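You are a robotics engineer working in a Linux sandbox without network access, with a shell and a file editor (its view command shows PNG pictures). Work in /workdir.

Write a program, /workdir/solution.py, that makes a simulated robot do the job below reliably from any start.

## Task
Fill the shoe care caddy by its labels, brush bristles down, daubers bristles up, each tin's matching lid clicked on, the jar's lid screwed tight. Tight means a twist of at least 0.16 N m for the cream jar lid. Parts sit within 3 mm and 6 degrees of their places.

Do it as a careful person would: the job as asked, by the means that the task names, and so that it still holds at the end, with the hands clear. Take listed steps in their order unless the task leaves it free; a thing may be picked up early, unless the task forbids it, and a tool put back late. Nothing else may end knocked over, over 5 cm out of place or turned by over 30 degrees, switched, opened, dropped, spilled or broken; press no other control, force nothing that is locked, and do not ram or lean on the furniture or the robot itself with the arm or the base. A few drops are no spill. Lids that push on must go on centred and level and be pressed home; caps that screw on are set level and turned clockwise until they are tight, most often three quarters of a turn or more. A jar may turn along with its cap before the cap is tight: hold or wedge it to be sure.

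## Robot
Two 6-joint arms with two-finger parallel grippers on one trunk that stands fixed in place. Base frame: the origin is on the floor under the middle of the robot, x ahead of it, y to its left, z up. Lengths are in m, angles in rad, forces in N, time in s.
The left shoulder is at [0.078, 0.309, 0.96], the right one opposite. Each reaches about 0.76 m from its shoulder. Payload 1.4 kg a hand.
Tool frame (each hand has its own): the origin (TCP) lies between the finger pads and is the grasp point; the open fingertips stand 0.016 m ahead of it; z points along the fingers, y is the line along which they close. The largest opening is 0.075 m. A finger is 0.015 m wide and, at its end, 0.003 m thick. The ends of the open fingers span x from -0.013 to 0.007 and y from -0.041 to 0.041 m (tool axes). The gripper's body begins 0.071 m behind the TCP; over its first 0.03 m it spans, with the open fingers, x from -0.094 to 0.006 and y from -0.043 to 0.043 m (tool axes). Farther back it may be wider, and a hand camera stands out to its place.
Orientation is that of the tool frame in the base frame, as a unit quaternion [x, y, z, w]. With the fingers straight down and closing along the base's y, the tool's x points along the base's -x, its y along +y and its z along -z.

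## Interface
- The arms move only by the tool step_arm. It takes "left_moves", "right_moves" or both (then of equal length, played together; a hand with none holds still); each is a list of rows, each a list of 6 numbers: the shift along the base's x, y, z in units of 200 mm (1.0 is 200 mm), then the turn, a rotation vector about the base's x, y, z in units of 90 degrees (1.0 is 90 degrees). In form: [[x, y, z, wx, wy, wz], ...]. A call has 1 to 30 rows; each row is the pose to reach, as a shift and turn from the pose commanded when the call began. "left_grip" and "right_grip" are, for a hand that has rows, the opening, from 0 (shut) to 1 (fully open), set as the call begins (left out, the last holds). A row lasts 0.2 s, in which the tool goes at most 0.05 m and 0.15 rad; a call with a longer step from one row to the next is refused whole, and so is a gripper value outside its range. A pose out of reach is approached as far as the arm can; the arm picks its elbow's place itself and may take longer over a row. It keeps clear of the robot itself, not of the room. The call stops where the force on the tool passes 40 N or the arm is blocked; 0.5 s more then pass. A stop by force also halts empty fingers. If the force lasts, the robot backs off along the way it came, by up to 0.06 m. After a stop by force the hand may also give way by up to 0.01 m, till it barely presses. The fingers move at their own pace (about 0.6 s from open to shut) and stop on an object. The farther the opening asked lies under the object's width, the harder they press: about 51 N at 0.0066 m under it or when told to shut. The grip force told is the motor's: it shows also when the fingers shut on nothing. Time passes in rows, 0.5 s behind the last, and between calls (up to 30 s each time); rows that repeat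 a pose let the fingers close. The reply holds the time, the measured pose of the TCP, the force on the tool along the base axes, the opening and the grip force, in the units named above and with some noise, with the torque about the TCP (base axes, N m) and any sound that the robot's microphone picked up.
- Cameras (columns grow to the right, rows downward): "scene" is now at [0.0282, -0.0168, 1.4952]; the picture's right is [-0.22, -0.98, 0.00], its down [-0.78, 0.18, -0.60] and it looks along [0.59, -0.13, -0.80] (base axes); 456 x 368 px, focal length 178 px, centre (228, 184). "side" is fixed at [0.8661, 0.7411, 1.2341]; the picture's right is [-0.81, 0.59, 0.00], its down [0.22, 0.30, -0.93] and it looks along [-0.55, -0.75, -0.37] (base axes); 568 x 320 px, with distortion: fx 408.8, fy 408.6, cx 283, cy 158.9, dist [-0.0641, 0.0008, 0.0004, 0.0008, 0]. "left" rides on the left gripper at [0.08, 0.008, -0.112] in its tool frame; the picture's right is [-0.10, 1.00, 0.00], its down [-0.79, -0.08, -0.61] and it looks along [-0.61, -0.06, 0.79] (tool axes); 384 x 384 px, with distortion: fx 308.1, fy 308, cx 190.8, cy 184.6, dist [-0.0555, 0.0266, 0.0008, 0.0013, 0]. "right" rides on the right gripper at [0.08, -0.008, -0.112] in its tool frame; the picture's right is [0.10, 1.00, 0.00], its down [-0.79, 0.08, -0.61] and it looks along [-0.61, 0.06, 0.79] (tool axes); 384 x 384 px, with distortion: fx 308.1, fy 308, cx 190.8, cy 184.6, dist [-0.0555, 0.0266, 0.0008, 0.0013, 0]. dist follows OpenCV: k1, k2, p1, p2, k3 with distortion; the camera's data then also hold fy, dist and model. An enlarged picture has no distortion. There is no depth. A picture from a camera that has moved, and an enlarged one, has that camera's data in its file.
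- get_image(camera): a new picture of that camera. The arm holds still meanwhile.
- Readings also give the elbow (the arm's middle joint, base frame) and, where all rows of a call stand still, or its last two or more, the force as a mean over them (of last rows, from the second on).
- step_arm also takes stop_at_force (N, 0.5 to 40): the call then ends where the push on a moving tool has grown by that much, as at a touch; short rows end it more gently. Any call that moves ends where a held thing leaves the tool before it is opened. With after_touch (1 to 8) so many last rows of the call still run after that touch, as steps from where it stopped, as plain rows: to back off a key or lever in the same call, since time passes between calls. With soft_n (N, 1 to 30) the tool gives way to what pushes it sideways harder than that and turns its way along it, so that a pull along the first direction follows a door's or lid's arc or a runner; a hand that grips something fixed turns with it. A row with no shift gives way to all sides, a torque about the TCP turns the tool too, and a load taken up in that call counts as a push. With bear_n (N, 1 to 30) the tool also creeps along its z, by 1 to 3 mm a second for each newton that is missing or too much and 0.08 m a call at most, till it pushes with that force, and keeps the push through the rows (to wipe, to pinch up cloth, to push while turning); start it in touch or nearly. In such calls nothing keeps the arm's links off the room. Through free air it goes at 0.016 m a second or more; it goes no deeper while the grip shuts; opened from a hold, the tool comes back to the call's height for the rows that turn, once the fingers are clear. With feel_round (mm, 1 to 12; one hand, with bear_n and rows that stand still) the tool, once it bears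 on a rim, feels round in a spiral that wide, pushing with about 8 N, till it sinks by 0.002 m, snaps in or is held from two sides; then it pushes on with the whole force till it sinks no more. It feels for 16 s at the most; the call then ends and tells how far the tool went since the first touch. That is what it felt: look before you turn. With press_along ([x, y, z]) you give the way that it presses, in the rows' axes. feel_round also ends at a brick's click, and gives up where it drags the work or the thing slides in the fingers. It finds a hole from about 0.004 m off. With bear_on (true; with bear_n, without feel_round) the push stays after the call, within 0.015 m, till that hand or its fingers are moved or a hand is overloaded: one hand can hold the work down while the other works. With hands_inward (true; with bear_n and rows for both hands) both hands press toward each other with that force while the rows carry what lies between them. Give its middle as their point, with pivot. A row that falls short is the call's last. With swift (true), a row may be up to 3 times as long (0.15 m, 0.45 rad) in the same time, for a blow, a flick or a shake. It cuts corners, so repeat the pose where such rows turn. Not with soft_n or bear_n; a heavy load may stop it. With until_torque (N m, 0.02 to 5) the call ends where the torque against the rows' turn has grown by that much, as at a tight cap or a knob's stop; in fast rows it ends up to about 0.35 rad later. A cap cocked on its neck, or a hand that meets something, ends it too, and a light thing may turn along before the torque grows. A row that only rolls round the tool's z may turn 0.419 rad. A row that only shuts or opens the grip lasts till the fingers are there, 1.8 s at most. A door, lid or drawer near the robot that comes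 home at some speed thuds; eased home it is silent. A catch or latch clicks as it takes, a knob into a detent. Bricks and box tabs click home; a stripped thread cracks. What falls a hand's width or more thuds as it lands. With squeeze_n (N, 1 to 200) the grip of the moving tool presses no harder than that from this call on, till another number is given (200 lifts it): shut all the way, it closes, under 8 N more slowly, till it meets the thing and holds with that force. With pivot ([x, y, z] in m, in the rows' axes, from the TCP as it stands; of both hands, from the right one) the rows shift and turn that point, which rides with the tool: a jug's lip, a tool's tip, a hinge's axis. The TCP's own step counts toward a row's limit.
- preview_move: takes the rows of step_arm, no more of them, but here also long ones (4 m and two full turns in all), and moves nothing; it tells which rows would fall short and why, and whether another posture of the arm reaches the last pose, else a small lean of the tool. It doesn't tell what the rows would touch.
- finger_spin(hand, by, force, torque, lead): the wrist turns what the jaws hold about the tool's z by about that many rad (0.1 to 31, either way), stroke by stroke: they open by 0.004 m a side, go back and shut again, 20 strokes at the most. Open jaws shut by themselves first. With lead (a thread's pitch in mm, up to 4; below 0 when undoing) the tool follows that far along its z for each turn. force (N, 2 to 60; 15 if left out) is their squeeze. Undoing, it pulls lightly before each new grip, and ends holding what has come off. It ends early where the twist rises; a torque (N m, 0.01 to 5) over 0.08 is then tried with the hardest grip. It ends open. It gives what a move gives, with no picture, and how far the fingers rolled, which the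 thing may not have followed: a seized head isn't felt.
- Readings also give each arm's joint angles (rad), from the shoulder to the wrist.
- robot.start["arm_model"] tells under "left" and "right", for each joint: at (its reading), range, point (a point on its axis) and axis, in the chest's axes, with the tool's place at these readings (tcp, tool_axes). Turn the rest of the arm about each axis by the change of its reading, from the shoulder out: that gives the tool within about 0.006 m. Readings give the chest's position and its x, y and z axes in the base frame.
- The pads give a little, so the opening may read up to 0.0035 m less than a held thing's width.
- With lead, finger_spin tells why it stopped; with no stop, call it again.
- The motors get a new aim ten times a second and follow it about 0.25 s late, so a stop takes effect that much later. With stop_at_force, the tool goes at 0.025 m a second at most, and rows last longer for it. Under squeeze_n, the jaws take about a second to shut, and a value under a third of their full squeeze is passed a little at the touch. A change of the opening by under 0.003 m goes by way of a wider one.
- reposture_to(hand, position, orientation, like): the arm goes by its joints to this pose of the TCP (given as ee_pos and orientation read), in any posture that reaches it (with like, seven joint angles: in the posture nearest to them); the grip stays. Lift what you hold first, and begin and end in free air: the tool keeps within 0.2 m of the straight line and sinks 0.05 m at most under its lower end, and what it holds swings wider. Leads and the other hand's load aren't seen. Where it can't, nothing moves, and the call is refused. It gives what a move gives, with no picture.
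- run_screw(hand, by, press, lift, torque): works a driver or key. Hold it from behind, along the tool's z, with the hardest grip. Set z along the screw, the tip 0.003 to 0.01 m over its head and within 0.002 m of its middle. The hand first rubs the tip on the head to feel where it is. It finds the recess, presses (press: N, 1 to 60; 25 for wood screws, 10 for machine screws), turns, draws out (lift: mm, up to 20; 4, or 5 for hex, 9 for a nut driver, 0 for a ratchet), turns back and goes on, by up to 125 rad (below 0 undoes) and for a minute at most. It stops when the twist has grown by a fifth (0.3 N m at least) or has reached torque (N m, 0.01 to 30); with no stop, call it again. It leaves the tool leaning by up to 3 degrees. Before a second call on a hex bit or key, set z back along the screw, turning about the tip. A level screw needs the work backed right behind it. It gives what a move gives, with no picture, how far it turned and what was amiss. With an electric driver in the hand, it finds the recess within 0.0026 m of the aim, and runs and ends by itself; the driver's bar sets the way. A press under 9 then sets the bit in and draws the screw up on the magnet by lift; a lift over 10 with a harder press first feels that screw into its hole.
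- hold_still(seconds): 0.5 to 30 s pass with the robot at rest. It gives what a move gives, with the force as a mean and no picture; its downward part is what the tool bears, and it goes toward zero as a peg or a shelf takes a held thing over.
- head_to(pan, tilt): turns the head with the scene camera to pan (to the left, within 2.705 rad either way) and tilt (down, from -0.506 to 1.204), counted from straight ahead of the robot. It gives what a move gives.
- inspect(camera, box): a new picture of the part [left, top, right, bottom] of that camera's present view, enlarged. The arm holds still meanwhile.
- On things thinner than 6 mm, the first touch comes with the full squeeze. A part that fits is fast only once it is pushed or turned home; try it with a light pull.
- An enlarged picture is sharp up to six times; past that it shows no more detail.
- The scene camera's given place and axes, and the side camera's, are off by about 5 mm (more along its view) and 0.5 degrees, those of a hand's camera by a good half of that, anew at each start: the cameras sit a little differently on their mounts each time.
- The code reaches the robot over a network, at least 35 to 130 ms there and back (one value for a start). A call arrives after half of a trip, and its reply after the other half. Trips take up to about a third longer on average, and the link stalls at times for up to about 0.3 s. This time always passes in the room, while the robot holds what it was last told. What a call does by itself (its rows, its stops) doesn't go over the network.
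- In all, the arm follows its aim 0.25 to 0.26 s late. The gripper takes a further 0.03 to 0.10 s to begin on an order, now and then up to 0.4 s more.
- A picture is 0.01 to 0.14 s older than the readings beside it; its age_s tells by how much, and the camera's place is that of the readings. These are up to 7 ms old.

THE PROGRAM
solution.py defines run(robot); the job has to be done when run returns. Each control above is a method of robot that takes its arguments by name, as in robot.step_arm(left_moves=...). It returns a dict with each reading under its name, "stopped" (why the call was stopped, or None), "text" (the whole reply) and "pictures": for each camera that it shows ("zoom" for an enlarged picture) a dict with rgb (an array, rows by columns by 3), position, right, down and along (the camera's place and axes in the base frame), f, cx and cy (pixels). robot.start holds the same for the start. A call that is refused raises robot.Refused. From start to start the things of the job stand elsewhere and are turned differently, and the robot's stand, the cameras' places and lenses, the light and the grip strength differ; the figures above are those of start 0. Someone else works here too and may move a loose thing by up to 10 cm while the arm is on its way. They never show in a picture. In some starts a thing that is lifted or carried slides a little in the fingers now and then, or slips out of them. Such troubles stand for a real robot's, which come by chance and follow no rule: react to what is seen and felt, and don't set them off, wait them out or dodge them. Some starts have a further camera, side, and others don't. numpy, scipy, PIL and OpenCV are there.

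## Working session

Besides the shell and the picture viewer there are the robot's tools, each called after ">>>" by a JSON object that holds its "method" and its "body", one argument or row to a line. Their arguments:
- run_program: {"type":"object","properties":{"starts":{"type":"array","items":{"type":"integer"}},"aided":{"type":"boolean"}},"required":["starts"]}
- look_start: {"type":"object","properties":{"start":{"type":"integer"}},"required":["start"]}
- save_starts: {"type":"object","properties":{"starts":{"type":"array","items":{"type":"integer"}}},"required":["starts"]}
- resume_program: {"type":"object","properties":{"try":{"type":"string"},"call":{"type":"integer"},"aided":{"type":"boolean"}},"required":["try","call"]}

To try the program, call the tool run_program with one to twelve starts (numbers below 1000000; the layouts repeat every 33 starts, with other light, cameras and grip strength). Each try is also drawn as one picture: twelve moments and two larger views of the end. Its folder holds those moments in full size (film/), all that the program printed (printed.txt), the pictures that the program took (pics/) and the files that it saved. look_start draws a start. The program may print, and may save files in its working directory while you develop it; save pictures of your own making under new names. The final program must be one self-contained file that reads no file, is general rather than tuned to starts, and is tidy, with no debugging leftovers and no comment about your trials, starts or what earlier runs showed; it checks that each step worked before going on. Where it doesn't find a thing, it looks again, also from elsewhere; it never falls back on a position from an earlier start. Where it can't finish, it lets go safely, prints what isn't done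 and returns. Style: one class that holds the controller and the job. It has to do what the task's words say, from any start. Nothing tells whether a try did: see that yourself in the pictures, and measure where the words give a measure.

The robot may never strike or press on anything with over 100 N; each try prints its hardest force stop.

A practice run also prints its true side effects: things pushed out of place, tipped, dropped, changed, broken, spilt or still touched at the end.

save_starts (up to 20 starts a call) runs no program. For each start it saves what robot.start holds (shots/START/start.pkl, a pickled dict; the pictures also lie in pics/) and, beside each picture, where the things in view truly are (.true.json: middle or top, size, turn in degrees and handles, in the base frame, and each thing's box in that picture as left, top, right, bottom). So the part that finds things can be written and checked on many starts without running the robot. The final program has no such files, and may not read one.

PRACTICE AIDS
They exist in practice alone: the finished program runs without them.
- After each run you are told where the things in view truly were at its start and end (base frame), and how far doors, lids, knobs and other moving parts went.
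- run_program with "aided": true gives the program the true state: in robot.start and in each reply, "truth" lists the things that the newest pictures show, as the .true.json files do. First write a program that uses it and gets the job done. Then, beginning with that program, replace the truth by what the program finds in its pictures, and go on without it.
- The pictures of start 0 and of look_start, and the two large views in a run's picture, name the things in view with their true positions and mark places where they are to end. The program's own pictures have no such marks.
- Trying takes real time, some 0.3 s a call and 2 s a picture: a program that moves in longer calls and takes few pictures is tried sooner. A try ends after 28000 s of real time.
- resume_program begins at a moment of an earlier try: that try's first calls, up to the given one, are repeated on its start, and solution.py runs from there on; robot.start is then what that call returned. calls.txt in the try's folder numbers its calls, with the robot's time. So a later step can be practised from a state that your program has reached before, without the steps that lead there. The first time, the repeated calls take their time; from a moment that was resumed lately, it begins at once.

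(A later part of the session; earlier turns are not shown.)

```bash
cd /workdir && sed -n 801,1335p solution.py | head -c 29500
```

```text
        cuts = np.linspace(left, right, tiles + 1)
        parts = [self.view_of(self.zoom('scene', self.scene.lens, np.array([(a - 2, top), (b + 2, bottom)])),
                              self.scene.camera) for a, b in zip(cuts, cuts[1:])]
        for view in parts:
            self.balance(view, self.scene.gain)
            self.scene.gain = view.gain
        if tiles == 1:
            return view
        size = np.array(view.image.shape[1::-1])
        low = np.min([-p.centre * view.f / p.f for p in parts], 0)
        high = np.max([(size - 1 - p.centre) * view.f / p.f for p in parts], 0)
        grid = np.stack(np.meshgrid(np.arange(low[0], high[0]), np.arange(low[1], high[1])), -1)
        spots = [grid * p.f / view.f + p.centre for p in parts]
        nearest = np.argmax([np.minimum(s, size - 1 - s).min(-1) for s in spots], 0)
        image = np.choose(nearest[..., None], [self.sample(p.image, s) * p.gain for p, s in zip(parts, spots)])
        return Record(**{**vars(view), 'image': image.astype(np.float32), 'centre': -low, 'gain': np.ones(3)})

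    def find_caddy(self):
        """Finds the caddy by its labels and makes its frame that of the job."""
        for pan in (0.0, -0.5, 0.5):
            self.call('head_to', pan=pan, tilt=1.0)
            lens = self.call('get_image', camera='scene')['pictures']['scene']
            camera = frame(lens['position'], lens['right'], lens['down'], lens['along'])
            self.scene = Record(lens=lens, camera=camera, gain=np.ones(3), view=None)
            view = self.scene_view(apply(spin(Z, pan), np.array(rectangle(0.2, 0.7, -0.42, 0.3, BOARD_HEIGHT))))
            places = apply(spin(Z, pan), np.mgrid[0.28:0.66:0.005, -0.32:0.22:0.005, :1].reshape(3, -1).T)
            guesses = []
            for yaw in np.arange(-24, 25, 4) * DEG:
                tries = pose(places + BOARD_HEIGHT * Z, (pan + yaw) * Z)
                contrast = self.label_contrast(view, tries)
                guesses.append((contrast.max(), tries[contrast.argmax()]))
            caddy = max(guesses, key=lambda guess: guess[0])[1]
            view.camera = inv(caddy) @ camera
            self.balance(view, view.gain)
            fit = self.fit_landmarks(view, np.eye(4), np.diag([4 * MM, 4 * MM, 12 * MM, 0.4 * DEG, 0.4 * DEG, 2 * DEG]))
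            if fit.support > 0.35:
                caddy = caddy @ fit.motion
                self.scene.camera = inv(caddy) @ camera
                self.base = inv(pose(caddy[:3, 3], np.arctan2(caddy[1, 0], caddy[0, 0]) * Z))
                return True
        return False

    def overview(self):
        """A sharp view of the whole work area through the head camera."""
        corners = np.array(rectangle(*WORK_AREA[:5]) + rectangle(*WORK_AREA[:4], WORK_AREA[5]))
        view = self.scene_view(corners, tiles=3)
        fit = self.fit_landmarks(view, np.eye(4), np.diag([1.5 * MM, 1.5 * MM, 5 * MM] + [0.3 * DEG] * 3))
        if fit.support > 0.3:
            view.camera = self.scene.camera = inv(fit.motion) @ view.camera
        self.scene.view = view
        return view

    def sameness(self, view, part):
        """A map of what looks as it did when the part was last picked up, or else at the first overview."""
        if view.hand:
            return np.zeros(view.image.shape[:2], np.float32)
        old = part.before = part.before or view
        grid = np.stack(np.meshgrid(*map(np.arange, view.image.shape[1::-1])), -1)
        then = self.sample(old.image, (grid - view.centre) * old.f / view.f + old.centre) * old.gain
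        now = view.image * view.gain
        now, then = (cv2.GaussianBlur(image.astype(np.float32), (0, 0), 1.2) for image in (now, then))
        return cv2.blur(np.clip(2 - norm(now - then) / (norm(then) + 60) / 0.06, 0, 1), (9, 9))

    def unlikeliness(self, view, maps, part, points, aloft):
        """How unlikely the part is where nothing has changed: up on other things, or anywhere once it was picked up."""
        return (0.2 * aloft + 0.3 * part.picked) * self.sample(maps['same'], self.project(view, points))

    def paint_maps(self, view):
        colours = cv2.GaussianBlur(view.image, (0, 0), 0.8) * view.gain
        wanted = np.unique(np.concatenate([p.shape.paints for p in self.parts]))
        return {paint: self.likeness(colours, paint, 0.3).astype(np.float32) for paint in wanted}

    def likely_places(self, view, maps, shape, others):
        """The free places of the work area near which the view shows the rarest of the solid's main paints."""
        places = np.mgrid[WORK_AREA[0]:WORK_AREA[1]:0.006, WORK_AREA[2]:WORK_AREA[3]:0.006, :1].reshape(3, -1).T
        middles = places + (ground_height(places) + shape.half.min() / 2)[:, None] * Z
        pixels = self.project(view, middles + (shape.height - shape.half.min()) / 2 * Z)
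        free = self.framed(view, pixels) & (box_distance(places, KEEP_OUT) > 0.005)
        for other, T in others:
            free &= shape_distance(other, T, middles) > 0
        shares = np.bincount(shape.skin.paints, (1 + shape.skin.normals[:, 2]) ** 2)
        main = np.nonzero(shares > 0.15 * shares.sum())[0]
        rarest = min(main, key=lambda paint: self.sample(maps[paint], pixels).mean())
        reach = int(max(*2 * shape.half, shape.height) * view.f / (view.camera[2, 3] + 0.1))
        near = cv2.dilate(cv2.blur(maps[rarest], (5, 5)), np.ones((reach, reach)))
        return places[free & (self.sample(near, pixels) > 0.3)]

    def guesses(self, view, maps, part, turns, places, effort):
        """The likeliest few poses, by colour alone, of a part that rests at one of the places."""
        shape, found = part.shape, []
        for turn in turns:
            origins = places + Z * (ground_height(places) - apply(turn, shape.hull)[:, 2].min())[:, None]
            scores = -self.unlikeliness(view, maps, part, origins, ground_height(places) > MM)
            for group in np.array_split(np.argsort(origins[:, 1]), 4):
                eye = view.camera[:3, 3] - origins[group].mean(0)
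                skin = picked(shape.skin, slice(None, None, 3))
                points = apply(turn, skin.points)
                shown = ((skin.normals @ turn[:3, :3].T * unit(eye - points)).sum(1) > 0.25)
                edges = picked(outline(shape, turn, eye), slice(None, None, 3))
                edges = picked(edges, edges.paints[:, 1] == 0)
                for spots, paints, weight in (
                        (points[shown], skin.paints[shown], 1.0),
                        (edges.points + 7 * MM * unit(edges.outward), edges.paints[:, 0], -0.5)):
                    shares = TRUST * np.sqrt(np.bincount(paints, minlength=len(PAINTS)))
                    for paint in np.unique(paints):
                        pixels = self.project(view, origins[group, None] + spots[paints == paint])
                        hits = self.sample(maps[paint], pixels) * self.framed(view, pixels)
                        scores[group] += weight * hits.mean(1) * shares[paint] / shares.sum()
            for _ in range(2 * effort + (len(turns) == 1)):
                best = scores.argmax()
                found.append((scores[best], pose(origins[best]) @ turn))
                scores[norm(origins - origins[best]) < 0.025] = -1
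        return [T for score, T in sorted(found, key=lambda guess: -guess[0])[:effort * (3 + len(turns) // 3)]
                if score > 0.12]

    def judged(self, view, part, T, sigma, others=()):
        """A refined pose of the part, with a merit from its edges and its colours."""
        fit = self.fit_shape([view], part.shape, T, sigma, others=others)
        fit.part = part
        fit.merit = fit.support + self.colour_fit(view, part.shape, fit.pose, others) if fit.count > 12 else 0.0
        fit.merit -= ODDNESS[part.kind][round(slope(fit.pose) / (90 * DEG))]
        if not self.berths_near(part, fit.pose):
            sunk = -ground_distance(apply(fit.pose, part.shape.skin.points)).min()
            fit.merit -= np.clip(sunk / 0.02 - 0.1, 0, 0.6)
        if part.kind == 'block':
            fit.merit += 0.3 * self.print_fit(view, fit.pose, others)
        return fit

    def at_rest(self, view, part, T, spread, others):
        """Fits of the part lying flat on each level that the line of sight meets near this pose."""
        shape, fits = part.shape, []
        sight = middle(shape, T) - view.camera[:3, 3]
        guesses = pose(np.arange(-44, 48, 4)[:, None] * MM * sight / sight[2]) @ T
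        starts = np.array([resting(shape, guess) for guess in guesses])
        misses = abs(middle(shape, starts) - middle(shape, guesses))[:, 2]
        while not fits or misses.min() < 4 * MM:
            start = starts[misses.argmin()]
            misses[abs(starts[:, 2, 3] - start[2, 3]) < 4 * MM] = np.inf
            near = self.fit_shape([view], shape, start, (spread, spread, 1, 1.5, 1.5, 2 * spread), others=others)
            for flat in [resting(shape, near.pose), start][:2 - alike(near.pose, start, 2 * MM, 5 * DEG)]:
                fits.append(self.judged(view, part, flat, (1, 1, 0.3, 0.6, 0.6, 2), others))
        return fits

    def aslant(self, view, part, T, spread, others):
        """Fits of the part in any attitude, at each place along the line of sight where it comes to rest."""
        shape = part.shape
        T = self.fit_shape([view], shape, T, (spread, spread, spread, 5, 5, 2 * spread), others=others).pose
        sight = middle(shape, T) - view.camera[:3, 3]
        slid = pose(np.arange(40, -41, -2)[:, None] * MM * sight / sight[2]) @ T
        free = contacts(shape, slid, others)[1].min(1) > -1.5 * MM
        landings = list(slid[:-1][free[:-1] & ~free[1:]]) * (not self.berths_near(part, T))
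        fits = [self.judged(view, part, start, (1, 1, 1, 2, 2, 2), others) for start in landings or [T]]
        for fit in fits:
            fit.merit -= min(0.04 + wobble(shape, fit.pose, others) / 0.025, 0.22)
        return fits

    def berths(self, part):
        """The part's seat, and for a dauber the stands too."""
        stands = [pose((x * MM, y * MM, 0)) for x, y in STANDS if part.kind == 'dauber']
        return stands + [self.seat_of(part)] * (part.on is None or part.on.done)

    def berths_near(self, part, T):
        return [berth for berth in self.berths(part) if norm(middle(part.shape, berth) - middle(part.shape, T)) < 0.015]

    def in_berth(self, view, part, T, others):
        fit = self.judged(view, part, T, (0.8, 0.8, 1.0 if part.on else 0.4, 1, 1, 1), others)
        fit.merit += 0.1
        return fit

    def located(self, view, part, T, spread, others=()):
        """The best fit of a part near this pose: in a berth, flat on the ground, or aslant."""
        fits = [self.in_berth(view, part, turned_like(part.shape, berth, T), others)
                for berth in self.berths_near(part, T)]
        on_caddy = part.picked and not fits and ground_height(apply(T, part.shape.hull)).max() > MM
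        fits += self.at_rest(view, part, T, spread, others)
        for start in [T, *tippings(part.shape, T, on_caddy)]:
            fits += self.aslant(view, part, start, spread, others)
        best = max(fits, key=lambda fit: fit.merit)
        for other in lookalikes(part, best.pose):
            for fit in self.at_rest(view, part, other, spread, others) + self.aslant(view, part, other, spread, others):
                fit.merit -= 0.03
                fits.append(fit)
        return max(fits, key=lambda fit: fit.merit)

    def sightings(self, view, maps, part, others, effort):
        """Poses at which the view may show the part, each with its merit."""
        maps = {**maps, 'same': self.sameness(view, part)}
        found = [self.in_berth(view, part, T, others) for T in self.berths(part)]
        for fit in found[:len(found) - part.placed]:
            fit.merit -= self.unlikeliness(view, maps, part, apply(fit.pose, part.shape.skin.points), False).mean()
        if part.done:
            found[-1].merit += 0.3
        elif part.last is not None:
            found.append(self.judged(view, part, part.last, [0.7] * 6, others))
            found[-1].merit += 0.3
        places = self.likely_places(view, maps, part.shape, others)
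        rough = []
        for turns in resting_turns(part.shape) * (len(places) > 4):
            for T in self.guesses(view, maps, part, turns, places, effort):
                rough.append(self.judged(view, part, T, (4, 4, 1.5, 3, 3, 8), others))
                away = unit((T[:3, 3] - view.camera[:3, 3]) * (1, 1, 0))
                rough += [self.judged(view, part, pose(step * MM * away) @ T, (2, 2, 0.5, 1, 1, 3), others)
                          for step in (0, -7, 7)[:(2 * effort - 1) * (len(turns) == 1)]]
        tried = []
        for fit in sorted(rough, key=lambda fit: -fit.merit):
            centre = middle(part.shape, fit.pose)
            if len(tried) < 4 * effort and sum(norm(centre - other) < 0.02 for other in tried) <= effort:
                tried.append(centre)
                found.append(self.located(view, part, fit.pose, 3, others))
                skin = apply(found[-1].pose, part.shape.skin.points)
                found[-1].merit -= self.unlikeliness(view, maps, part, skin, skin[:, 2].min() > 5 * MM).mean()
        return found

    def find_parts(self, view, wanted):
        """Gives each wanted part the best pose that the view offers and no likelier part claims."""
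        maps = self.paint_maps(view) if wanted else None
        for part in wanted:
            part.last, part.pose = part.pose, None
        for effort, enough in ((1, 1.25), (2, 0.8)):
            found = [fit for part in wanted if part.pose is None
                     for fit in self.sightings(view, maps, part, self.solids(), effort)]
            for fit in sorted(found, key=lambda fit: -fit.merit):
                part = fit.part
                skin = apply(fit.pose, part.shape.skin.points)
                if part.pose is None and fit.merit > enough and all(
                        np.mean(shape_distance(shape, T, skin) < -MM) < 0.04 for shape, T in self.solids(part.on)):
                    part.pose = fit.pose

    def survey(self):
        """Parks the arms, checks that each part is where it was, and looks for those that are not."""
        self.park()
        view = self.overview()
        shown = [part for part in self.parts if not any(p.on is part and self.seated(p, 2) for p in self.parts)]
        doubtful = [part for part in shown if part.pose is None
                    or self.judged(view, part, part.pose, [0.7] * 6, self.solids(part)).merit < 1.1]
        self.find_parts(view, doubtful)
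        for part in doubtful:
            if part.done and part.pose is None:
                part.pose = self.seat_of(part)
            self.take_stock(part)

    def take_stock(self, part):
        """A part is done once the hand has felt it go home and a picture shows it there."""
        part.done = part.placed and self.seated(part)
        if part.done:
            part.pose = self.seat_of(part)

    def search(self):
        """Looks through the hand cameras at each part that is left, and all over the table for missing ones."""
        for part in self.parts:
            if part.pose is not None and not part.done:
                spot = middle(part.shape, part.pose)
                arm = self.arms[int(spot[1] < self.base[1, 3])]
                if self.face(arm, spot, 0.13, roll=self.random.uniform(-45, 45)):
                    fit = self.located(self.look(arm), part, part.pose, 4, self.solids(part))
                    part.pose = fit.pose if fit.merit > 0.9 else None
        for x, y in [(x, y) for y in (0.3, -0.3, 0.1, -0.1, 0.47, -0.47) for x in (-0.1, 0.09)]:
            missing = [part for part in self.parts if part.pose is None]
            arm = self.arms[y < 0]
            if missing and self.face(arm, np.array([x, y, 0]), 0.16):
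                self.find_parts(self.look(arm), missing)

    # ------------------------------------------------------------ the arms

    def new_arm(self, name, side):
        start = self.robot.start
        stand = pose((0.06, 0.3 * side, 0.96))
        lens = start['pictures'][name]
        right, along = np.array([-0.0975 * side, 0.9952, 0]), np.array([-0.609, -0.0597 * side, 0.791])
        q = np.delete(start[f'{name}_joint angles'], 2)
        return Record(name=name, side=side, stand=stand, q=q, aim=stand @ links(side, q)[-1],
                      lead=np.tile(FRICTION_LEAD, (2, 1)), kick=np.tile(KICK_THRESHOLD, (2, 1)), sag=SAG.copy(),
                      slack=np.zeros(6),
                      error=ERROR_MEAN.copy(), covariance=np.diag(ERROR_SPREAD ** 2), seen_at=q,
                      lens=lens, mount=frame((0.08, 0.0078 * side, -0.1116), right, np.cross(along, right), along),
                      gain=np.ones(3), opening=start[f'{name}_grip_width'], force=np.zeros(3), moment=np.zeros(3),
                      held=None, hold=None, taken=None, drag=np.inf)

    def call(self, control, **arguments):
        """Uses one of the robot's controls and takes in the readings that come back."""
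        self.reply = reply = getattr(self.robot, control)(**arguments)
        self.sounds += str(reply.get('heard') or '')
        for arm in self.arms:
            if f'{arm.name}_ee_pos' in reply:
                q = self.read_motors(arm, reply)
                arm.slack = self.slack_at(arm, q)
                arm.q, arm.opening = q, reply[f'{arm.name}_grip_width']
                arm.force, arm.moment = (np.array(reply[f'{arm.name}_{key}']) for key in ('wrist_force', 'moment'))
        return reply

    @staticmethod
    def read_motors(arm, reply):
        """Motor angles, refined beyond their rounding by the finer reading of the tool's pose."""
        q = np.delete(reply[f'{arm.name}_joint angles'], 2)
        read = pose(reply[f'{arm.name}_ee_pos'], Rotation.from_quat(reply[f'{arm.name}_orientation']).as_rotvec())
        rounding = np.repeat([0.1 * MM, 0.11 * DEG], 3)
        miss = gap(arm.stand @ links(arm.side, q)[-1], read) / rounding
        J = jacobian(arm.side, q, np.eye(4)).T / rounding
        return q + np.linalg.solve(J @ J.T + np.eye(6) / (0.1 * DEG) ** 2, J @ miss)

    @staticmethod
    def slack_at(arm, q):
        """On which side of its play each gear will lie once the motor has gone to q."""
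        return np.clip(arm.slack - (q - arm.q) / PLAY, -1, 1)

    def links_at(self, arm, q, error=None):
        """Where the arm's links truly are at motor angles q."""
        e = arm.error if error is None else error
        angles = q + e[..., :6] + e[..., 6:12] * (q - JOINT_MIDDLE) + e[..., 12:18] * self.slack_at(arm, q)
        stand = self.base @ arm.stand @ pose(e[..., 18:21], e[..., 21:24])
        chain = [stand @ link for link in links(arm.side, angles)]
        chain[-1] = moved(chain[-1], e[..., 24:] * self.nearness(arm, q)[..., None])
        return chain

    @staticmethod
    def nearness(arm, q):
        return np.exp(-norm(q - arm.seen_at) / 0.4)

    def tool_at(self, arm, q=None):
        return self.links_at(arm, arm.q if q is None else q)[-1]

    def motors_for(self, arm, tool):
        """Motor angles that truly bring the tool to these poses; NaN where out of reach."""
        e = arm.error
        stand = inv(self.base @ arm.stand @ pose(e[18:21], e[21:24]))
        rest = np.zeros(6)
        for _ in range(2):
            angles = joints(arm.side, stand @ moved(tool, -rest))
            q = (angles - e[:6] + e[6:12] * JOINT_MIDDLE) / (1 + e[6:12])
            way = q - (arm.q + e[12:18] * arm.slack)
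            q = np.where(abs(way) < 0.02 * DEG, arm.q, q + e[12:18] * np.sign(way))
            rest = e[24:] * np.nan_to_num(self.nearness(arm, q))[..., None]
        return q

    def reaches(self, arm, tool):
        return joint_room(self.motors_for(arm, tool)) > -0.03

    def run_rows(self, arm, aims, **options):
        """Leads the motors through a list of aims, in rows that the robot accepts; tells whether all were run."""
        aims = np.array(aims)
        if not np.isfinite(aims).all():
            return False
        aims = np.clip(aims - arm.sag, JOINT_LOW - 0.035, JOINT_HIGH + 0.035)
        poses = np.array([arm.aim, *arm.stand @ links(arm.side, aims)[-1]])
        steps = gap(poses[:-1], poses[1:])
        cuts = np.maximum(norm(steps[:, :3]) / 0.046, norm(steps[:, 3:]) / 0.14).astype(int) + 1
        poses = np.array([moved(poses[k], steps[k] * (i + 1) / n) for k, n in enumerate(cuts) for i in range(n)])
        for first in range(0, len(poses), 30):
            chunk = poses[first:first + 30]
            rows = gap(arm.aim, chunk) / np.repeat([0.2, np.pi / 2], 3)
            arm.aim = chunk[-1]
            if not self.step(arm, rows.tolist(), **options):
                return False
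        return True

    def step(self, arm, rows, **options):
        """Plays rows on one arm; tells whether they ran to their end."""
        reply = self.call('step_arm', **{f'{arm.name}_moves': rows}, **options)
        if reply['stopped'] or any('out of reach' in key for key in reply):
            self.reset_aim(arm)
            return False
        return True

    def reset_aim(self, arm):
        """Commands the pose at which the arm stands, after a call that has left its aim elsewhere."""
        for away in (0.0, 0.005, 0.015, 0.03):
            arm.aim = pose((away, 0, away)) @ arm.stand @ links(arm.side, arm.q)[-1]
            try:
                self.call('reposture_to', hand=arm.name, position=arm.aim[:3, 3].tolist(),
                          orientation=Rotation.from_matrix(arm.aim[:3, :3]).as_quat().tolist(),
                          like=np.insert(arm.q, 2, 0).tolist())
                return
            except self.robot.Refused:
                arm.aim = arm.stand @ links(arm.side, arm.q)[-1]

    def glide(self, arm, path, rest=2, free=True, **options):
        """Follows a path of motor angles, each aim ahead by the joint's friction; learns that in free moves."""
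        path, start = np.array(path), arm.q
        steps = np.diff(np.vstack([start, path]), axis=0)
        heading = np.sign(steps) * (abs(steps).sum(0) > 0.03 * DEG)
        aims = path + heading * np.where(heading > 0, arm.lead[1], arm.lead[0]) * burden(path)
        done = self.run_rows(arm, [*aims, *[aims[-1]] * rest, path[-1]], **options)
        if done and free and rest:
            for j in np.nonzero(abs(steps[-3:].sum(0)) > 0.4 * DEG)[0]:
                way = int(heading[-1, j] > 0)
                short = heading[-1, j] * (path[-1, j] - arm.q[j]) / burden(arm.q)[j]
                arm.lead[way, j] = np.clip(arm.lead[way, j] + 0.3 * short, 0.3 * FRICTION_LEAD[j], 2 * FRICTION_LEAD[j])
        return done

    def kick(self, arm, step):
        """Moves the motors by small steps, with a kick too brief for them to stick and slip."""
        start, way, each = arm.q, (step > 0).astype(int), np.arange(6)
        size = arm.kick[way, each] * burden(start) + abs(step) / KICK_SHARE / (1 + abs(step) / (3 * DEG))
        if not self.run_rows(arm, [start + np.sign(step) * size, start + step]):
            return False
        gone = arm.q - start
        short = np.clip((abs(step) - np.sign(step) * gone) / KICK_SHARE, -0.7 * DEG, 0.7 * DEG)
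        short += 0.1 * DEG * (abs(gone) < 0.04 * DEG) * (step != 0)
        arm.kick[way, each] = np.clip(arm.kick[way, each] + 0.3 * short / burden(start), 0.5 * KICK_THRESHOLD,
                                      1.6 * KICK_THRESHOLD)
        slipped = gone * (step == 0) * (abs(gone) > 0.12 * DEG)
        arm.sag = np.clip(arm.sag + 0.8 * slipped - 0.12 * np.sign(step) * short, -FRICTION_LEAD, 1.5 * FRICTION_LEAD)
        return True

    def straight(self, arm, goal, pace=0.012):
        """Motor angles along a straight line to the tool pose, as far as the arm can follow it."""
        start = self.tool_at(arm)
        step = gap(start, goal)
        count = int(max(norm(step[:3]) / pace, norm(step[3:]) / (5 * pace))) + 1
        path = self.motors_for(arm, moved(start, step * np.arange(1, count + 1)[:, None] / count))
        reached = joint_room(path) > -0.03
        path, reached = path[reached.argmax():], reached[reached.argmax():]
        return path[np.logical_and.accumulate(reached)] if reached[0] else arm.q[None]

    def settle(self, arm, goal, tolerance, hold=pose(NIP), along=Z, tries=10):
        """Brings a frame on the tool to a nearby pose in free air; tells the miss in units of the tolerance.

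        The tolerance (mm, degrees) is sideways of the direction along, in height, in tilt and in yaw.
        """
        side, height, tilt, yaw = tolerance
        weights = np.eye(6)
        weights[:2, 2] = -along[:2] / along[2]
        weights /= np.array([side * MM, side * MM, height * MM, tilt * DEG, tilt * DEG, yaw * DEG])[:, None]
        axes = np.kron(np.eye(2), self.base[:3, :3])
        free, learnt, misses = True, (arm.kick.copy(), arm.sag.copy()), []
        if not self.reaches(arm, goal @ inv(hold)):
            tries = min(tries, 2)
        for attempt in range(tries + 1):
            miss = weights @ gap(self.tool_at(arm) @ hold, goal)
            worst = max(norm(miss[:2]), abs(miss[2]), norm(miss[3:5]) / 1.3, abs(miss[5]))
            misses.append(worst)
            if worst < 1 or attempt == tries or not free or attempt > 2 and min(misses[-3:]) > max(4, 0.8 * misses[-4]):
                if worst > 2:
                    arm.kick, arm.sag = learnt
                return worst
            J = weights @ axes @ jacobian(arm.side, arm.q, hold)
            levers, chosen = norm(J.T), J * JOINT_CHOICES[:, None]
            steps = np.linalg.solve(chosen.swapaxes(1, 2) @ chosen + np.diag((0.1 * levers) ** 2 + 1e-3),
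                                    (miss @ chosen)[..., None])[..., 0]
            scatter = (KICK_SCATTER * JOINT_CHOICES + 0.1 * abs(steps)) * levers
            step = steps[np.argmin(norm(miss - steps @ J.T) ** 2 + (0.3 + 0.1 * attempt) * norm(scatter) ** 2)]
            if max(norm(miss[3:5]) / 1.3, abs(miss[5])) > 1:
                step = np.linalg.lstsq(J, miss, rcond=1e-3)[0]
            if abs(step).max() > 1.3 * DEG:
                free = self.glide(arm, self.straight(arm, goal @ inv(hold)))
            else:
                free = self.kick(arm, step + (step != 0) * arm.error[12:18] * (np.sign(step) + arm.slack))

    def bear(self, arm, poses, force):
        """Leads the held part through poses at which it is in touch, while it presses down with a force."""
        path = self.motors_for(arm, poses @ inv(arm.hold))
        push = np.array([-force * jacobian(arm.side, q, arm.hold)[2] for q in path]) / STIFFNESS
        heading = np.sign(np.diff(np.vstack([arm.q, path]), axis=0)) * (abs(path[-1] - arm.q) > 0.3 * DEG)
        aims = path + push + heading * arm.lead.mean(0) * burden(path)
        return self.run_rows(arm, [*aims, aims[-1], aims[-1]])

    def grip(self, arm, opening, rows=3):
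        self.step(arm, [[0] * 6] * rows, **{f'{arm.name}_grip': float(np.clip(opening / FULL_OPENING, 0, 1))})

    # ------------------------------------------------------------ the hand cameras

    def gripper_mask(self, arm, view):
        """Marks the pixels that the fingers (1) and the gripper's body (2) cover."""
        seen_from_tool = Record(**{**vars(view), 'camera': arm.mount})
        finger = np.array(FINGER_OUTLINE + [(-66, 0, -70), (7, 0, -70), (7, 25, -70)]) * MM + arm.opening / 2 * Y
        body = np.array([(8, y, z) for y in (-80, 80) for z in (-54, -100)]) * MM
        mask = np.zeros(view.image.shape[:2], np.uint8)
        for value, corners in ((1, finger), (1, finger * (1, -1, 1)), (2, body)):
            pixels = np.clip(self.project(seen_from_tool, corners), -4000, 4000).round().astype(np.int32)
            cv2.fillConvexPoly(mask, cv2.convexHull(pixels), value)
        return cv2.dilate(mask, np.ones((5, 5))).astype(np.float32)

    def hand_view(self, arm, around=None):
        """A picture through the hand camera, whole or enlarged round some points."""
        plain = self.view_of(arm.lens, self.tool_at(arm) @ arm.mount)
        pixels = np.array([(0, 0), plain.image.shape[1::-1]]) if around is None else self.project(plain, around)
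        picture = self.zoom(arm.name, arm.lens, pixels, most=3.0)
        view = self.view_of(picture, self.tool_at(arm) @ arm.mount)
        view.hand = Record(mask=self.gripper_mask(arm, view), tool=self.tool_at(arm), opening=arm.opening)
        self.balance(view, arm.gain)
        arm.gain = view.gain
        return view

    def fit_mount(self, arm, views):
        """Finds the hand camera's true place on the gripper from the outlines of the fingers."""
        sides = []
        for side in (-1, 1):
            corners = (np.array(FINGER_OUTLINE) + arm.opening / MM / 2 * Y) * (1, side, 1)
            sides += [contour(corners[:3], ('black', 'any'), False, 2.5, side * X),
                      contour(corners[2:], ('black', 'any'), False, 2.5, -Y)]
            sides[-1].outward = np.cross(sides[-1].tangents, Y)
            sides[-2].outward = np.tile(side * Y, (len(sides[-2].points), 1))
        edges = joined(sides)
        views = [Record(**{**vars(view), 'camera': arm.mount}) for view in views]
        fit = self.align(views, lambda _, motion: carried(motion, edges), arm.mount,
                         np.diag([2 * MM, 2 * MM, 4 * MM] + [0.3 * DEG] * 3))
        if fit.s
```

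```bash
cd /workdir && cat src/g_job.py
```

```text
    # ------------------------------------------------------------ handling

    def face(self, arm, spot, height, pitch=0, roll=0):
        """Brings the hand to some height, with its camera on the spot or as near to that as the arm reaches."""
        stand = (self.base @ arm.stand)[:3, 3]
        heading = np.arctan2(spot[1] - stand[1], spot[0] - stand[0])
        turn = spin(Z, heading + roll * DEG) @ spin(Y, pitch * DEG) @ FINGERS_DOWN
        sight = turn[:3, :3] @ (Z - 0.4 * X)
        aims = np.linspace(spot, stand * (1, 1, 0), 30)
        options = self.motors_for(arm, pose(aims + sight * height / sight[2]) @ turn)
        options = options[joint_room(options) > 0.1]
        options = options[self.clearance(arm, options, FULL_OPENING) > 0.018]
        return len(options) > 0 and self.travel(arm, options[0], FULL_OPENING)

    def calibrate_arm(self, arm):
        """Shows the caddy and the board to the hand camera, to learn the arm's errors and the camera's mount."""
        mounted = False
        for x, y, height, pitch, roll in ((-30, 50, 170, 0, 0), (-30, 50, 130, -10, 45), (-30, 50, 130, 10, -45),
                                          (-30, 50, 100, -25, 0), (-60, 200, 170, -10, 0), (70, 380, 130, -10, 0),
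                                          (-110, 380, 130, 0, 0), (-110, 380, 110, 20, -50)):
            if self.face(arm, np.array([x, y * arm.side, 0]) * MM, height * MM, pitch, roll):
                view = self.hand_view(arm)
                mounted = mounted or self.fit_mount(arm, [view]).support > 0.2
                self.calibrate(arm, view)

    def look(self, arm):
        """A picture through the hand camera that also refines the arm's calibration."""
        if arm.held:
            arm.held.pose = self.tool_at(arm) @ arm.hold
        view = self.hand_view(arm)
        self.calibrate(arm, view)
        return view

    def withdraw(self, arm, part):
        self.glide(arm, self.straight(arm, self.backed(self.tool_at(arm), part.shape, part.pose), 0.008))

    def found_as_planned(self, move):
        """Looks at the part from close by; tells whether it lies as the move expects."""
        part = move.part
        view, others = self.look(move.arm), self.solids(part)
        fit = self.located(view, part, move.start, 4, others)
        unmoved = self.judged(view, part, move.start, (2, 2, 1.5, 1, 1, 1.5), others)
        if not alike(fit.pose, move.start, 0.012, 12 * DEG) and unmoved.merit > fit.merit - 0.25:
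            fit = unmoved
        confirmed = fit.support > 0.5 and alike(fit.pose, move.start, 0.006, 8 * DEG)
        hidden = part.doubts and unmoved.count <= 12
        if fit.merit < 1.0 - 0.3 * part.doubts and not (confirmed or hidden):
            part.pose = None
            part.doubts += 1
            self.shun(move)
            return False
        part.pose = fit.pose if fit.merit > 0.6 else move.start
        return alike(part.pose, move.start, 0.015, 14 * DEG)

    @staticmethod
    def shun(move):
        """Makes this grasp and those like it dearer for this arm."""
        part = move.part
        part.penalty[move.index] += 0.7 * (norm(gap(part.grasps.tools, move.grasp)[:, 3:]) < 12 * DEG)

    def pick(self, move):
        """Grasps the part from just above it; tells whether the hand holds it."""
        arm, part = move.arm, move.part
        nip = part.pose @ move.lean @ move.grasp @ pose(NIP)
        to_plan = gap(part.pose, move.start) * (0, 0, 0, 1, 1, 1)
        shares = np.linspace(0, min(1, 5 * DEG / (norm(to_plan) + 1e-9)), 4)
        tools = moved(nip, shares[:, None] * to_plan) @ pose(-NIP)
        tool = tools[np.argmax(np.minimum(joint_room(self.motors_for(arm, tools)), 0.05))]
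        if not self.reaches(arm, tool):
            return False
        self.settle(arm, self.backed(tool, part.shape, part.pose) @ pose(NIP), (3, 8, 4, 4))
        self.glide(arm, self.straight(arm, raised(tool, 2 * MM)))
        if self.settle(arm, tool @ pose(NIP), (1.2, 1.2, 1.5, 1.5)) < 3:
            self.grip(arm, 0, rows=6)
            if move.width - 0.013 < arm.opening < move.width + 0.004:
                hold = inv(self.tool_at(arm)) @ part.pose
                across = Y - hold[1, 2] * hold[:3, 2] if part.shape.round else hold[:3, :3] @ move.grasp[:3, 1]
                centre = middle(part.shape, hold)
                arm.held = part
                arm.hold = arm.taken = pose(centre * (1, 0, 1), np.cross(across, Y)) @ pose(-centre) @ hold
                return True
            self.grip(arm, move.opening)
        self.withdraw(arm, part)
        return False

    def holding(self, arm):
        """Tells whether the fingers still hold their part, and notes it as lost if they do not."""
        if arm.held:
            self.call('hold_still', seconds=0.6)
            if arm.opening < 2 * arm.held.shape.half.min() - 0.014:
                arm.held.pose, arm.held = None, None
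        return arm.held is not None

    def look_at_hold(self, arm):
        """Measures how the part lies in the fingers: as it was taken, unless the picture shows that it slid."""
        part = arm.held
        view = self.look(arm)
        tool = view.hand.tool
        pitch = 0.25 if part.shape.height < 0.02 else 1.2
        fit, slid = (self.fit_shape([view], part.shape, tool @ arm.taken, sigma, tool @ pose(NIP), self.solids(part))
                     for sigma in ((1.5, 1, 1.5, 0.4, pitch, 1), (6, 1, 6, 0.6, 7, 1.5)))
        if slid.support > fit.support + 0.08:
            fit, arm.taken = slid, inv(tool) @ slid.pose
        arm.hold, part.pose = inv(tool) @ fit.pose, fit.pose
        return fit

    def as_held(self, arm, goal):
        """The goal for the held part, turned about its axis as the part is now."""
        return turned_like(arm.held.shape, goal, self.tool_at(arm) @ arm.hold)

    def height_over(self, arm, goal):
        return (self.tool_at(arm) @ arm.hold)[2, 3] - goal[2, 3]

    def rise(self, arm, height):
        tool = self.tool_at(arm)
        self.glide(arm, self.straight(arm, pose(height * way_up(tool)) @ tool), rest=1)

    def lower(self, arm, goal):
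        """Lowers the held part in steps till it rests on something; tells how far above the goal that is."""
        height = self.height_over(arm, goal)
        while True:
            aim = height - 9 * MM if height > 12 * MM else -6 * MM
            self.glide(arm, self.straight(arm, raised(self.as_held(arm, goal), aim) @ inv(arm.hold), 0.005), free=False)
            before, height = height, self.height_over(arm, goal)
            if aim < 0 or height > before - 3 * MM:
                return height

    def enter(self, arm, mouth):
        """Lines the held part up by sight over the mouth of a hole and swings it in by the shoulder alone."""
        swing = self.base[:3, :3] @ jacobian(arm.side, arm.q, arm.hold)[:3, 1]
        along = swing / swing[2]
        tolerance = (0.45, 2.8, 1.5, 20 if arm.held.shape.round else 0.025 / arm.held.shape.half[0])
        for _ in range(4):
            hover = pose(4.5 * MM * along) @ self.as_held(arm, mouth)
            self.settle(arm, hover, tolerance, arm.hold, along)
            if not self.holding(arm):
                return False
            self.look_at_hold(arm)
            if self.settle(arm, hover, tolerance, arm.hold, along, tries=0) < 1.6:
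                break
        if self.settle(arm, hover, tolerance, arm.hold, along) > 5:
            return False
        stroke = np.eye(6)[1] * (self.height_over(arm, mouth) + 6 * MM) / -swing[2]
        self.glide(arm, arm.q + np.linspace(0, 1, 4)[1:, None] * stroke, free=False)
        if self.height_over(arm, mouth) > -1.5 * MM:
            self.step(arm, [[0] * 6] * 3, bear_n=9, feel_round=4, press_along=[0, 0, -1])
            self.reset_aim(arm)
        return self.height_over(arm, mouth) < -1.5 * MM

    def put(self, arm, goals, costs, first, depth):
        """Sets the held part down at one of the goals, so deep in a hole; costs(grasps) rates them for a grasp."""
        goal, offsets, shunned = first, [0, 1.8, -1.8, 0, 3.4, -3.4], np.zeros(len(goals))
        part, allowed = arm.held, max(0.4 * depth, depth - 0.013) if depth else 0.009
        for _ in range(6):
            rated = costs(Record(tools=inv(arm.hold)[None], widths=np.array([arm.opening])))[:, 0] + shunned
            if not np.isfinite(rated).any():
                break
            if goal is None or rated[goal] > rated.min() + 1.5:
                goal = rated.argmin()
            above = self.motors_for(arm, raised(goals[goal], depth + 0.016) @ inv(arm.hold))
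            arrived = self.travel(arm, above)
            shunned[goal] += 2 * (not arrived)
            if not self.holding(arm):
                break
            before = arm.hold
            self.look_at_hold(arm)
            if not arrived or norm(gap(before, arm.hold) / np.repeat([5 * MM, 5 * DEG], 3)) > 1:
                continue
            if not depth:
                self.settle(arm, raised(goals[goal], 0.006), (2, 3, 1.5, 3), arm.hold)
            sight = unit((part.pose[:3, 3] - (self.tool_at(arm) @ arm.mount)[:3, 3]) * (1, 1, 0))
            if not depth or self.enter(arm, pose(offsets.pop(0) * MM * sight + depth * Z) @ goals[goal]):
                short = self.lower(arm, goals[goal])
                if self.holding(arm) and short < allowed:
                    return goals[goal]
                if not depth:
                    shunned[goal] = np.inf
                elif part.kind in ('tin', 'jar'):
                    allowed = depth - 0.003
            if 'snap' in self.sounds and self.holding(arm):
                return goals[goal]
            if not self.holding(arm):
                break
            self.rise(arm, depth + 0.012 - self.height_over(arm, goals[goal]))
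        return None

    def put_down(self, arm, goals, tipping=0.0):
        """Sets the held part down for a new grasp, at the best of these poses."""
        part = arm.held
        return self.put(arm, goals, lambda grasps: self.grasp_costs(arm, part, grasps, goals, 0.01, part.lift)
                        + np.reshape(tipping, (-1, 1)), None, 0.025 if part.kind == 'dauber' else 0.0)

    def release(self, arm):
        """Takes the load off the arm, opens the fingers as far as there is room and draws them clear of the part."""
        part = arm.held
        self.run_rows(arm, [arm.q] * 2)
        openings = arm.opening + np.array([0.015, 0.011, 0.007])
        room = self.clearance(arm, np.tile(arm.q, (3, 1)), openings, (part, part.on))
        part.pose, arm.held = self.tool_at(arm) @ arm.hold, None
        self.grip(arm, openings[np.argmax(room > 0)] if room.max() > 0 else openings[-1])
        self.withdraw(arm, part)

    def press(self, arm, seat, force, turns=(0,)):
        """Bears down on the held lid, centred and level, while it turns clockwise through these angles."""
        return self.bear(arm, raised(seat, self.height_over(arm, seat)) @ spin(Z, -np.array(turns)), force)

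    def click_on(self, arm, seat):
        """Presses the held lid home; tells whether it has clicked."""
        for force in (10, 16, 22, 28):
            self.press(arm, self.as_held(arm, seat), force)
            if 'snap' in self.sounds and force > 10:
                return True
        return False

    def regrip(self, arm, seat):
        """Lets go of the cap, turns the hand back to where a stroke begins, and grasps the cap again."""
        self.run_rows(arm, [arm.q] * 2)
        width, start = arm.opening, raised(seat, self.height_over(arm, seat))
        self.grip(arm, width + 0.022)
        self.glide(arm, self.motors_for(arm, start @ spin(Z, np.linspace(-STROKE, 0, 21)[1:]) @ inv(arm.hold)))
        self.settle(arm, start, (0.6, 0.8, 0.8, 4), arm.hold)
        self.grip(arm, 0, rows=6)
        return abs(arm.opening - width) < 0.003

    def screw_on(self, arm, seat):
        """Turns the held cap in strokes, pressing the jar fast in its pocket; tells whether it has come tight.

        Once the twist shows it tight, the cap is snugged by two more steps under a harder press.
        """
        force, most, twists, tight = 8.0, 1.5 * JAR_PRESS, [], 0
        for stroke in range(7):
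            if stroke:
                if not self.regrip(arm, seat):
                    break
                force = min(JAR_PRESS, most)
                self.press(arm, seat, 0.45 * force)
                self.press(arm, seat, 0.8 * force)
            for turns in np.linspace(0, STROKE, 31)[1:].reshape(-1, 3):
                if not self.press(arm, seat, force, turns):
                    most = max(0.9 * force, 0.8 * JAR_PRESS)
                    force = min(force, most)
                    continue
                twists.append(arm.moment[2])
                if stroke:
                    tight += np.median(twists[-3:]) - arm.drag > TIGHT_TWIST
                    force = np.clip(force + 0.6 * (JAR_PRESS + 3 * (tight > 0) - arm.force[2]), 20, most)
                if tight > 2:
                    return True
            if not stroke and twists:
                arm.drag = min(arm.drag, np.median(twists))
        return tight > 0

    # ------------------------------------------------------------ the job

    def park(self):
        """Takes both hands aside; high over the table while it is not known where every part lies."""
        for arm in self.arms:
            if norm(arm.q - PARKED) > 0.15:
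                if any(part.pose is None for part in self.parts):
                    self.follow(arm, self.lifted(arm, arm.q, 0.12))
                self.follow(arm, PARKED)

    def next_move(self):
        """The next move: for the first part that is free to go and easy to move, else for the easiest."""
        moves = []
        for part in sorted(self.parts, key=lambda part: part.failures // 2):
            if part.done or part.pose is None or part.moves >= 12 or not (part.on is None or part.on.done):
                continue
            body = apply(self.seat_of(part), part.shape.skin.points)
            if all(shape_distance(shape, T, body).min() > -2 * MM for shape, T in self.solids(part, part.on)):
                move = self.plan(part)
                if move and (move.cost < 4 or part.kind == 'block'):
                    return move
                moves += [move] if move else []
        return min(moves, key=lambda move: move.cost, default=None)

    def carry(self, move):
        """Takes the held part to the move's goal, and closes the tin or jar with it; tells whether that worked."""
        arm, part, goal = move.arm, move.part, move.goal
        self.sounds = ''
        if move.start is not goal:
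            self.rise(arm, part.lift)
            if not move.home:
                return self.put_down(arm, goal[None]) is not None
            seats = self.seats(part)
            goal = self.put(arm, seats, lambda grasps: self.home_costs(arm, part, grasps),
                            norm(gap(seats, goal)).argmin(), part.depth)
            if goal is None:
                return False
        if part.on is None:
            return True
        closed = (self.click_on if part.kind == 'lid' else self.screw_on)(arm, goal)
        self.release(arm)
        return closed

    def set_aside(self, arm, start):
        """Sets the held part down at a free place, or where it came from, or else right below the hand."""
        part = arm.held
        goals, tipping = self.drops(part, self.rest_stations(part)[:, None] @ symmetries(part.shape))
        if len(goals) and self.put_down(arm, goals.reshape(-1, 4, 4), np.tile(tipping, len(goals))) is not None:
            return
        if self.holding(arm) and self.put_down(arm, start[None]) is None and self.holding(arm):
            self.lower_here(arm)

    def lower_here(self, arm):
        here = self.tool_at(arm) @ arm.hold
        self.lower(arm, raised(here, TABLE[5] - apply(here, arm.held.shape.hull)[:, 2].min()))

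    def perform(self, move):
        """Makes one move, checks by sight where it has left the part, and shuns the grasp if it has failed."""
        arm, part = move.arm, move.part
        part.moves += 1
        self.reset_aim(arm)
        tool = move.start @ move.lean @ move.grasp
        worked = self.travel(arm, self.motors_for(arm, self.backed(tool, part.shape, move.start)), move.opening)
        if worked and not self.found_as_planned(move):
            return
        if worked and self.pick(move):
            start, part.picked, part.before, part.doubts = part.pose, True, self.scene.view, 0
            worked = self.carry(move)
            if not worked and self.holding(arm):
                self.set_aside(arm, start)
            if self.holding(arm):
                self.release(arm)
            part.placed = worked and move.home
            if part.kind == 'lid' and 'snap' in self.sounds:
                part.placed, part.pose = True, self.seat_of(part)
            elif part.pose is not None:
                fit = self.located(self.look(arm), part, part.pose, 3, self.solids(part))
                part.pose = fit.pose if fit.merit > 0.6 else None
            self.take_stock(part)
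            worked = part.done if move.home else worked
        else:
            worked = False
        if not worked:
            part.failures += 1
            self.shun(move)

    def free_hands(self):
        """Brings the arms to rest after a move has broken off, and sets down what they hold."""
        for arm in self.arms:
            self.reset_aim(arm)
            if self.holding(arm):
                self.lower_here(arm)
                self.release(arm)

    def get_ready(self):
        """Finds the caddy and the parts and calibrates the arms; tells whether the caddy is there."""
        for arm in self.arms:
            self.glide(arm, np.linspace(arm.q, PARKED, 16)[1:])
        if not self.find_caddy():
            return False
        self.survey()
        for arm in self.arms:
            self.calibrate_arm(arm)
        return True

    def stow_all(self):
        """Makes one move after another, with a survey after each, and searches where no move is left."""
        while not all(part.done for part in self.parts):
            move = self.next_move()
            if not move:
                if self.searches == 3:
                    return
                self.searches += 1
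                self.search()
                move = self.next_move()
            if move:
                self.perform(move)
            self.survey()

    def work(self):
        """Does the whole job, takes it up anew where a call is refused, and prints what is not done."""
        ready = False
        for attempt in range(5):
            try:
                if attempt:
                    self.free_hands()
                if ready:
                    self.survey()
                ready = ready or self.get_ready()
                if ready:
                    self.stow_all()
                    self.park()
                    break
            except (self.robot.Refused, ValueError, IndexError) as error:
                print(f'A step broke off: {error}')
        left = [part.name for part in self.parts if not part.done]
        print(f'Not done: {", ".join(left)}.' if left else 'The caddy is filled and all lids are on.')


def run(robot):
    CaddyJob(robot).work()
```

```bash
cd /workdir && ls -d runs/05[3-4]* | tr '\n' ' '; echo; grep -h SCREW runs/053*/log.txt runs/054*/log.txt | cut -c1-140; grep -n -A14 "def screw_on" dev/debug.py; diff <(sed -n '/def screw_on/,/the job$/p' runs/059_start1111/solution.py) <(sed -n '/def screw_on/,/the job$/p' bak/job_055.py) && echo same-as-055; ls bak
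```

```text
runs/053_start44 runs/054_start233 runs/054_start234 runs/054_start235 runs/054_start236 runs/054_start237 runs/054_start238 runs/054_start239 runs/054_start240 runs/054_start242 runs/054_start243 runs/054_start247 runs/054_start248 
 515  833.3 SCREW True drag 0.08499999999999999 rel 360.0
 546 1038.1 SCREW True drag 0.1 rel 361.0
 504  946.2 SCREW True drag 0.1 rel 360.0
 533  973.9 SCREW True drag 0.1 rel 360.0
 462  856.5 SCREW True drag 0.11 rel 360.0
 589 1246.3 SCREW True drag 0.095 rel 361.0
 376  726.9 SCREW True drag 0.1 rel 360.0
 656 1220.0 SCREW True drag 0.095 rel 361.0
 645 1207.8 SCREW True drag 0.10500000000000001 rel 360.0
 497  988.2 SCREW True drag 0.08 rel 361.0
 422  786.7 SCREW True drag 0.095 rel 361.0
 618 1058.8 SCREW True drag 0.08499999999999999 rel 360.0
118:    def screw_on(self,arm,seat):
119-        def rel():
120-            self.call('inspect',camera='scene',box=[0,0,456,368]); T=getattr(self,'truth',None)
121-            return T and T['shoe cream jar']['yaw']-T['cream jar lid']['yaw']
122-        a=rel(); self.rel=lambda:a is not None and (rel()-a+10)%380-10; self.rel=lambda:a is not None and (rel()-a)%360
123-        ok=super().screw_on(arm,seat); b=rel(); self.rel=None
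124-        self.log('SCREW',ok,'drag',arm.drag,'rel',a is not None and (b-a-200)%360+200); return ok
125-    def free_hands(self):
126-        self.log('CRASH recover',getattr(self,'trace','')); super().free_hands()
127-    def stow_all(self):
128-        try: super().stow_all()
129-        except Exception: self.trace=traceback.format_exc(); raise
130-    def go(self):
131-        try: self.work()
132-        except Exception: self.log('CRASH',traceback.format_exc()); print('CRASH')
same-as-055
job_051.py
job_052.py
job_055.py
job_058.py
solution_048.py
src_ctx10_start
src_ctx11_start
src_ctx12_start
src_ctx13_start
src_ctx7_start
src_ctx8_start
```

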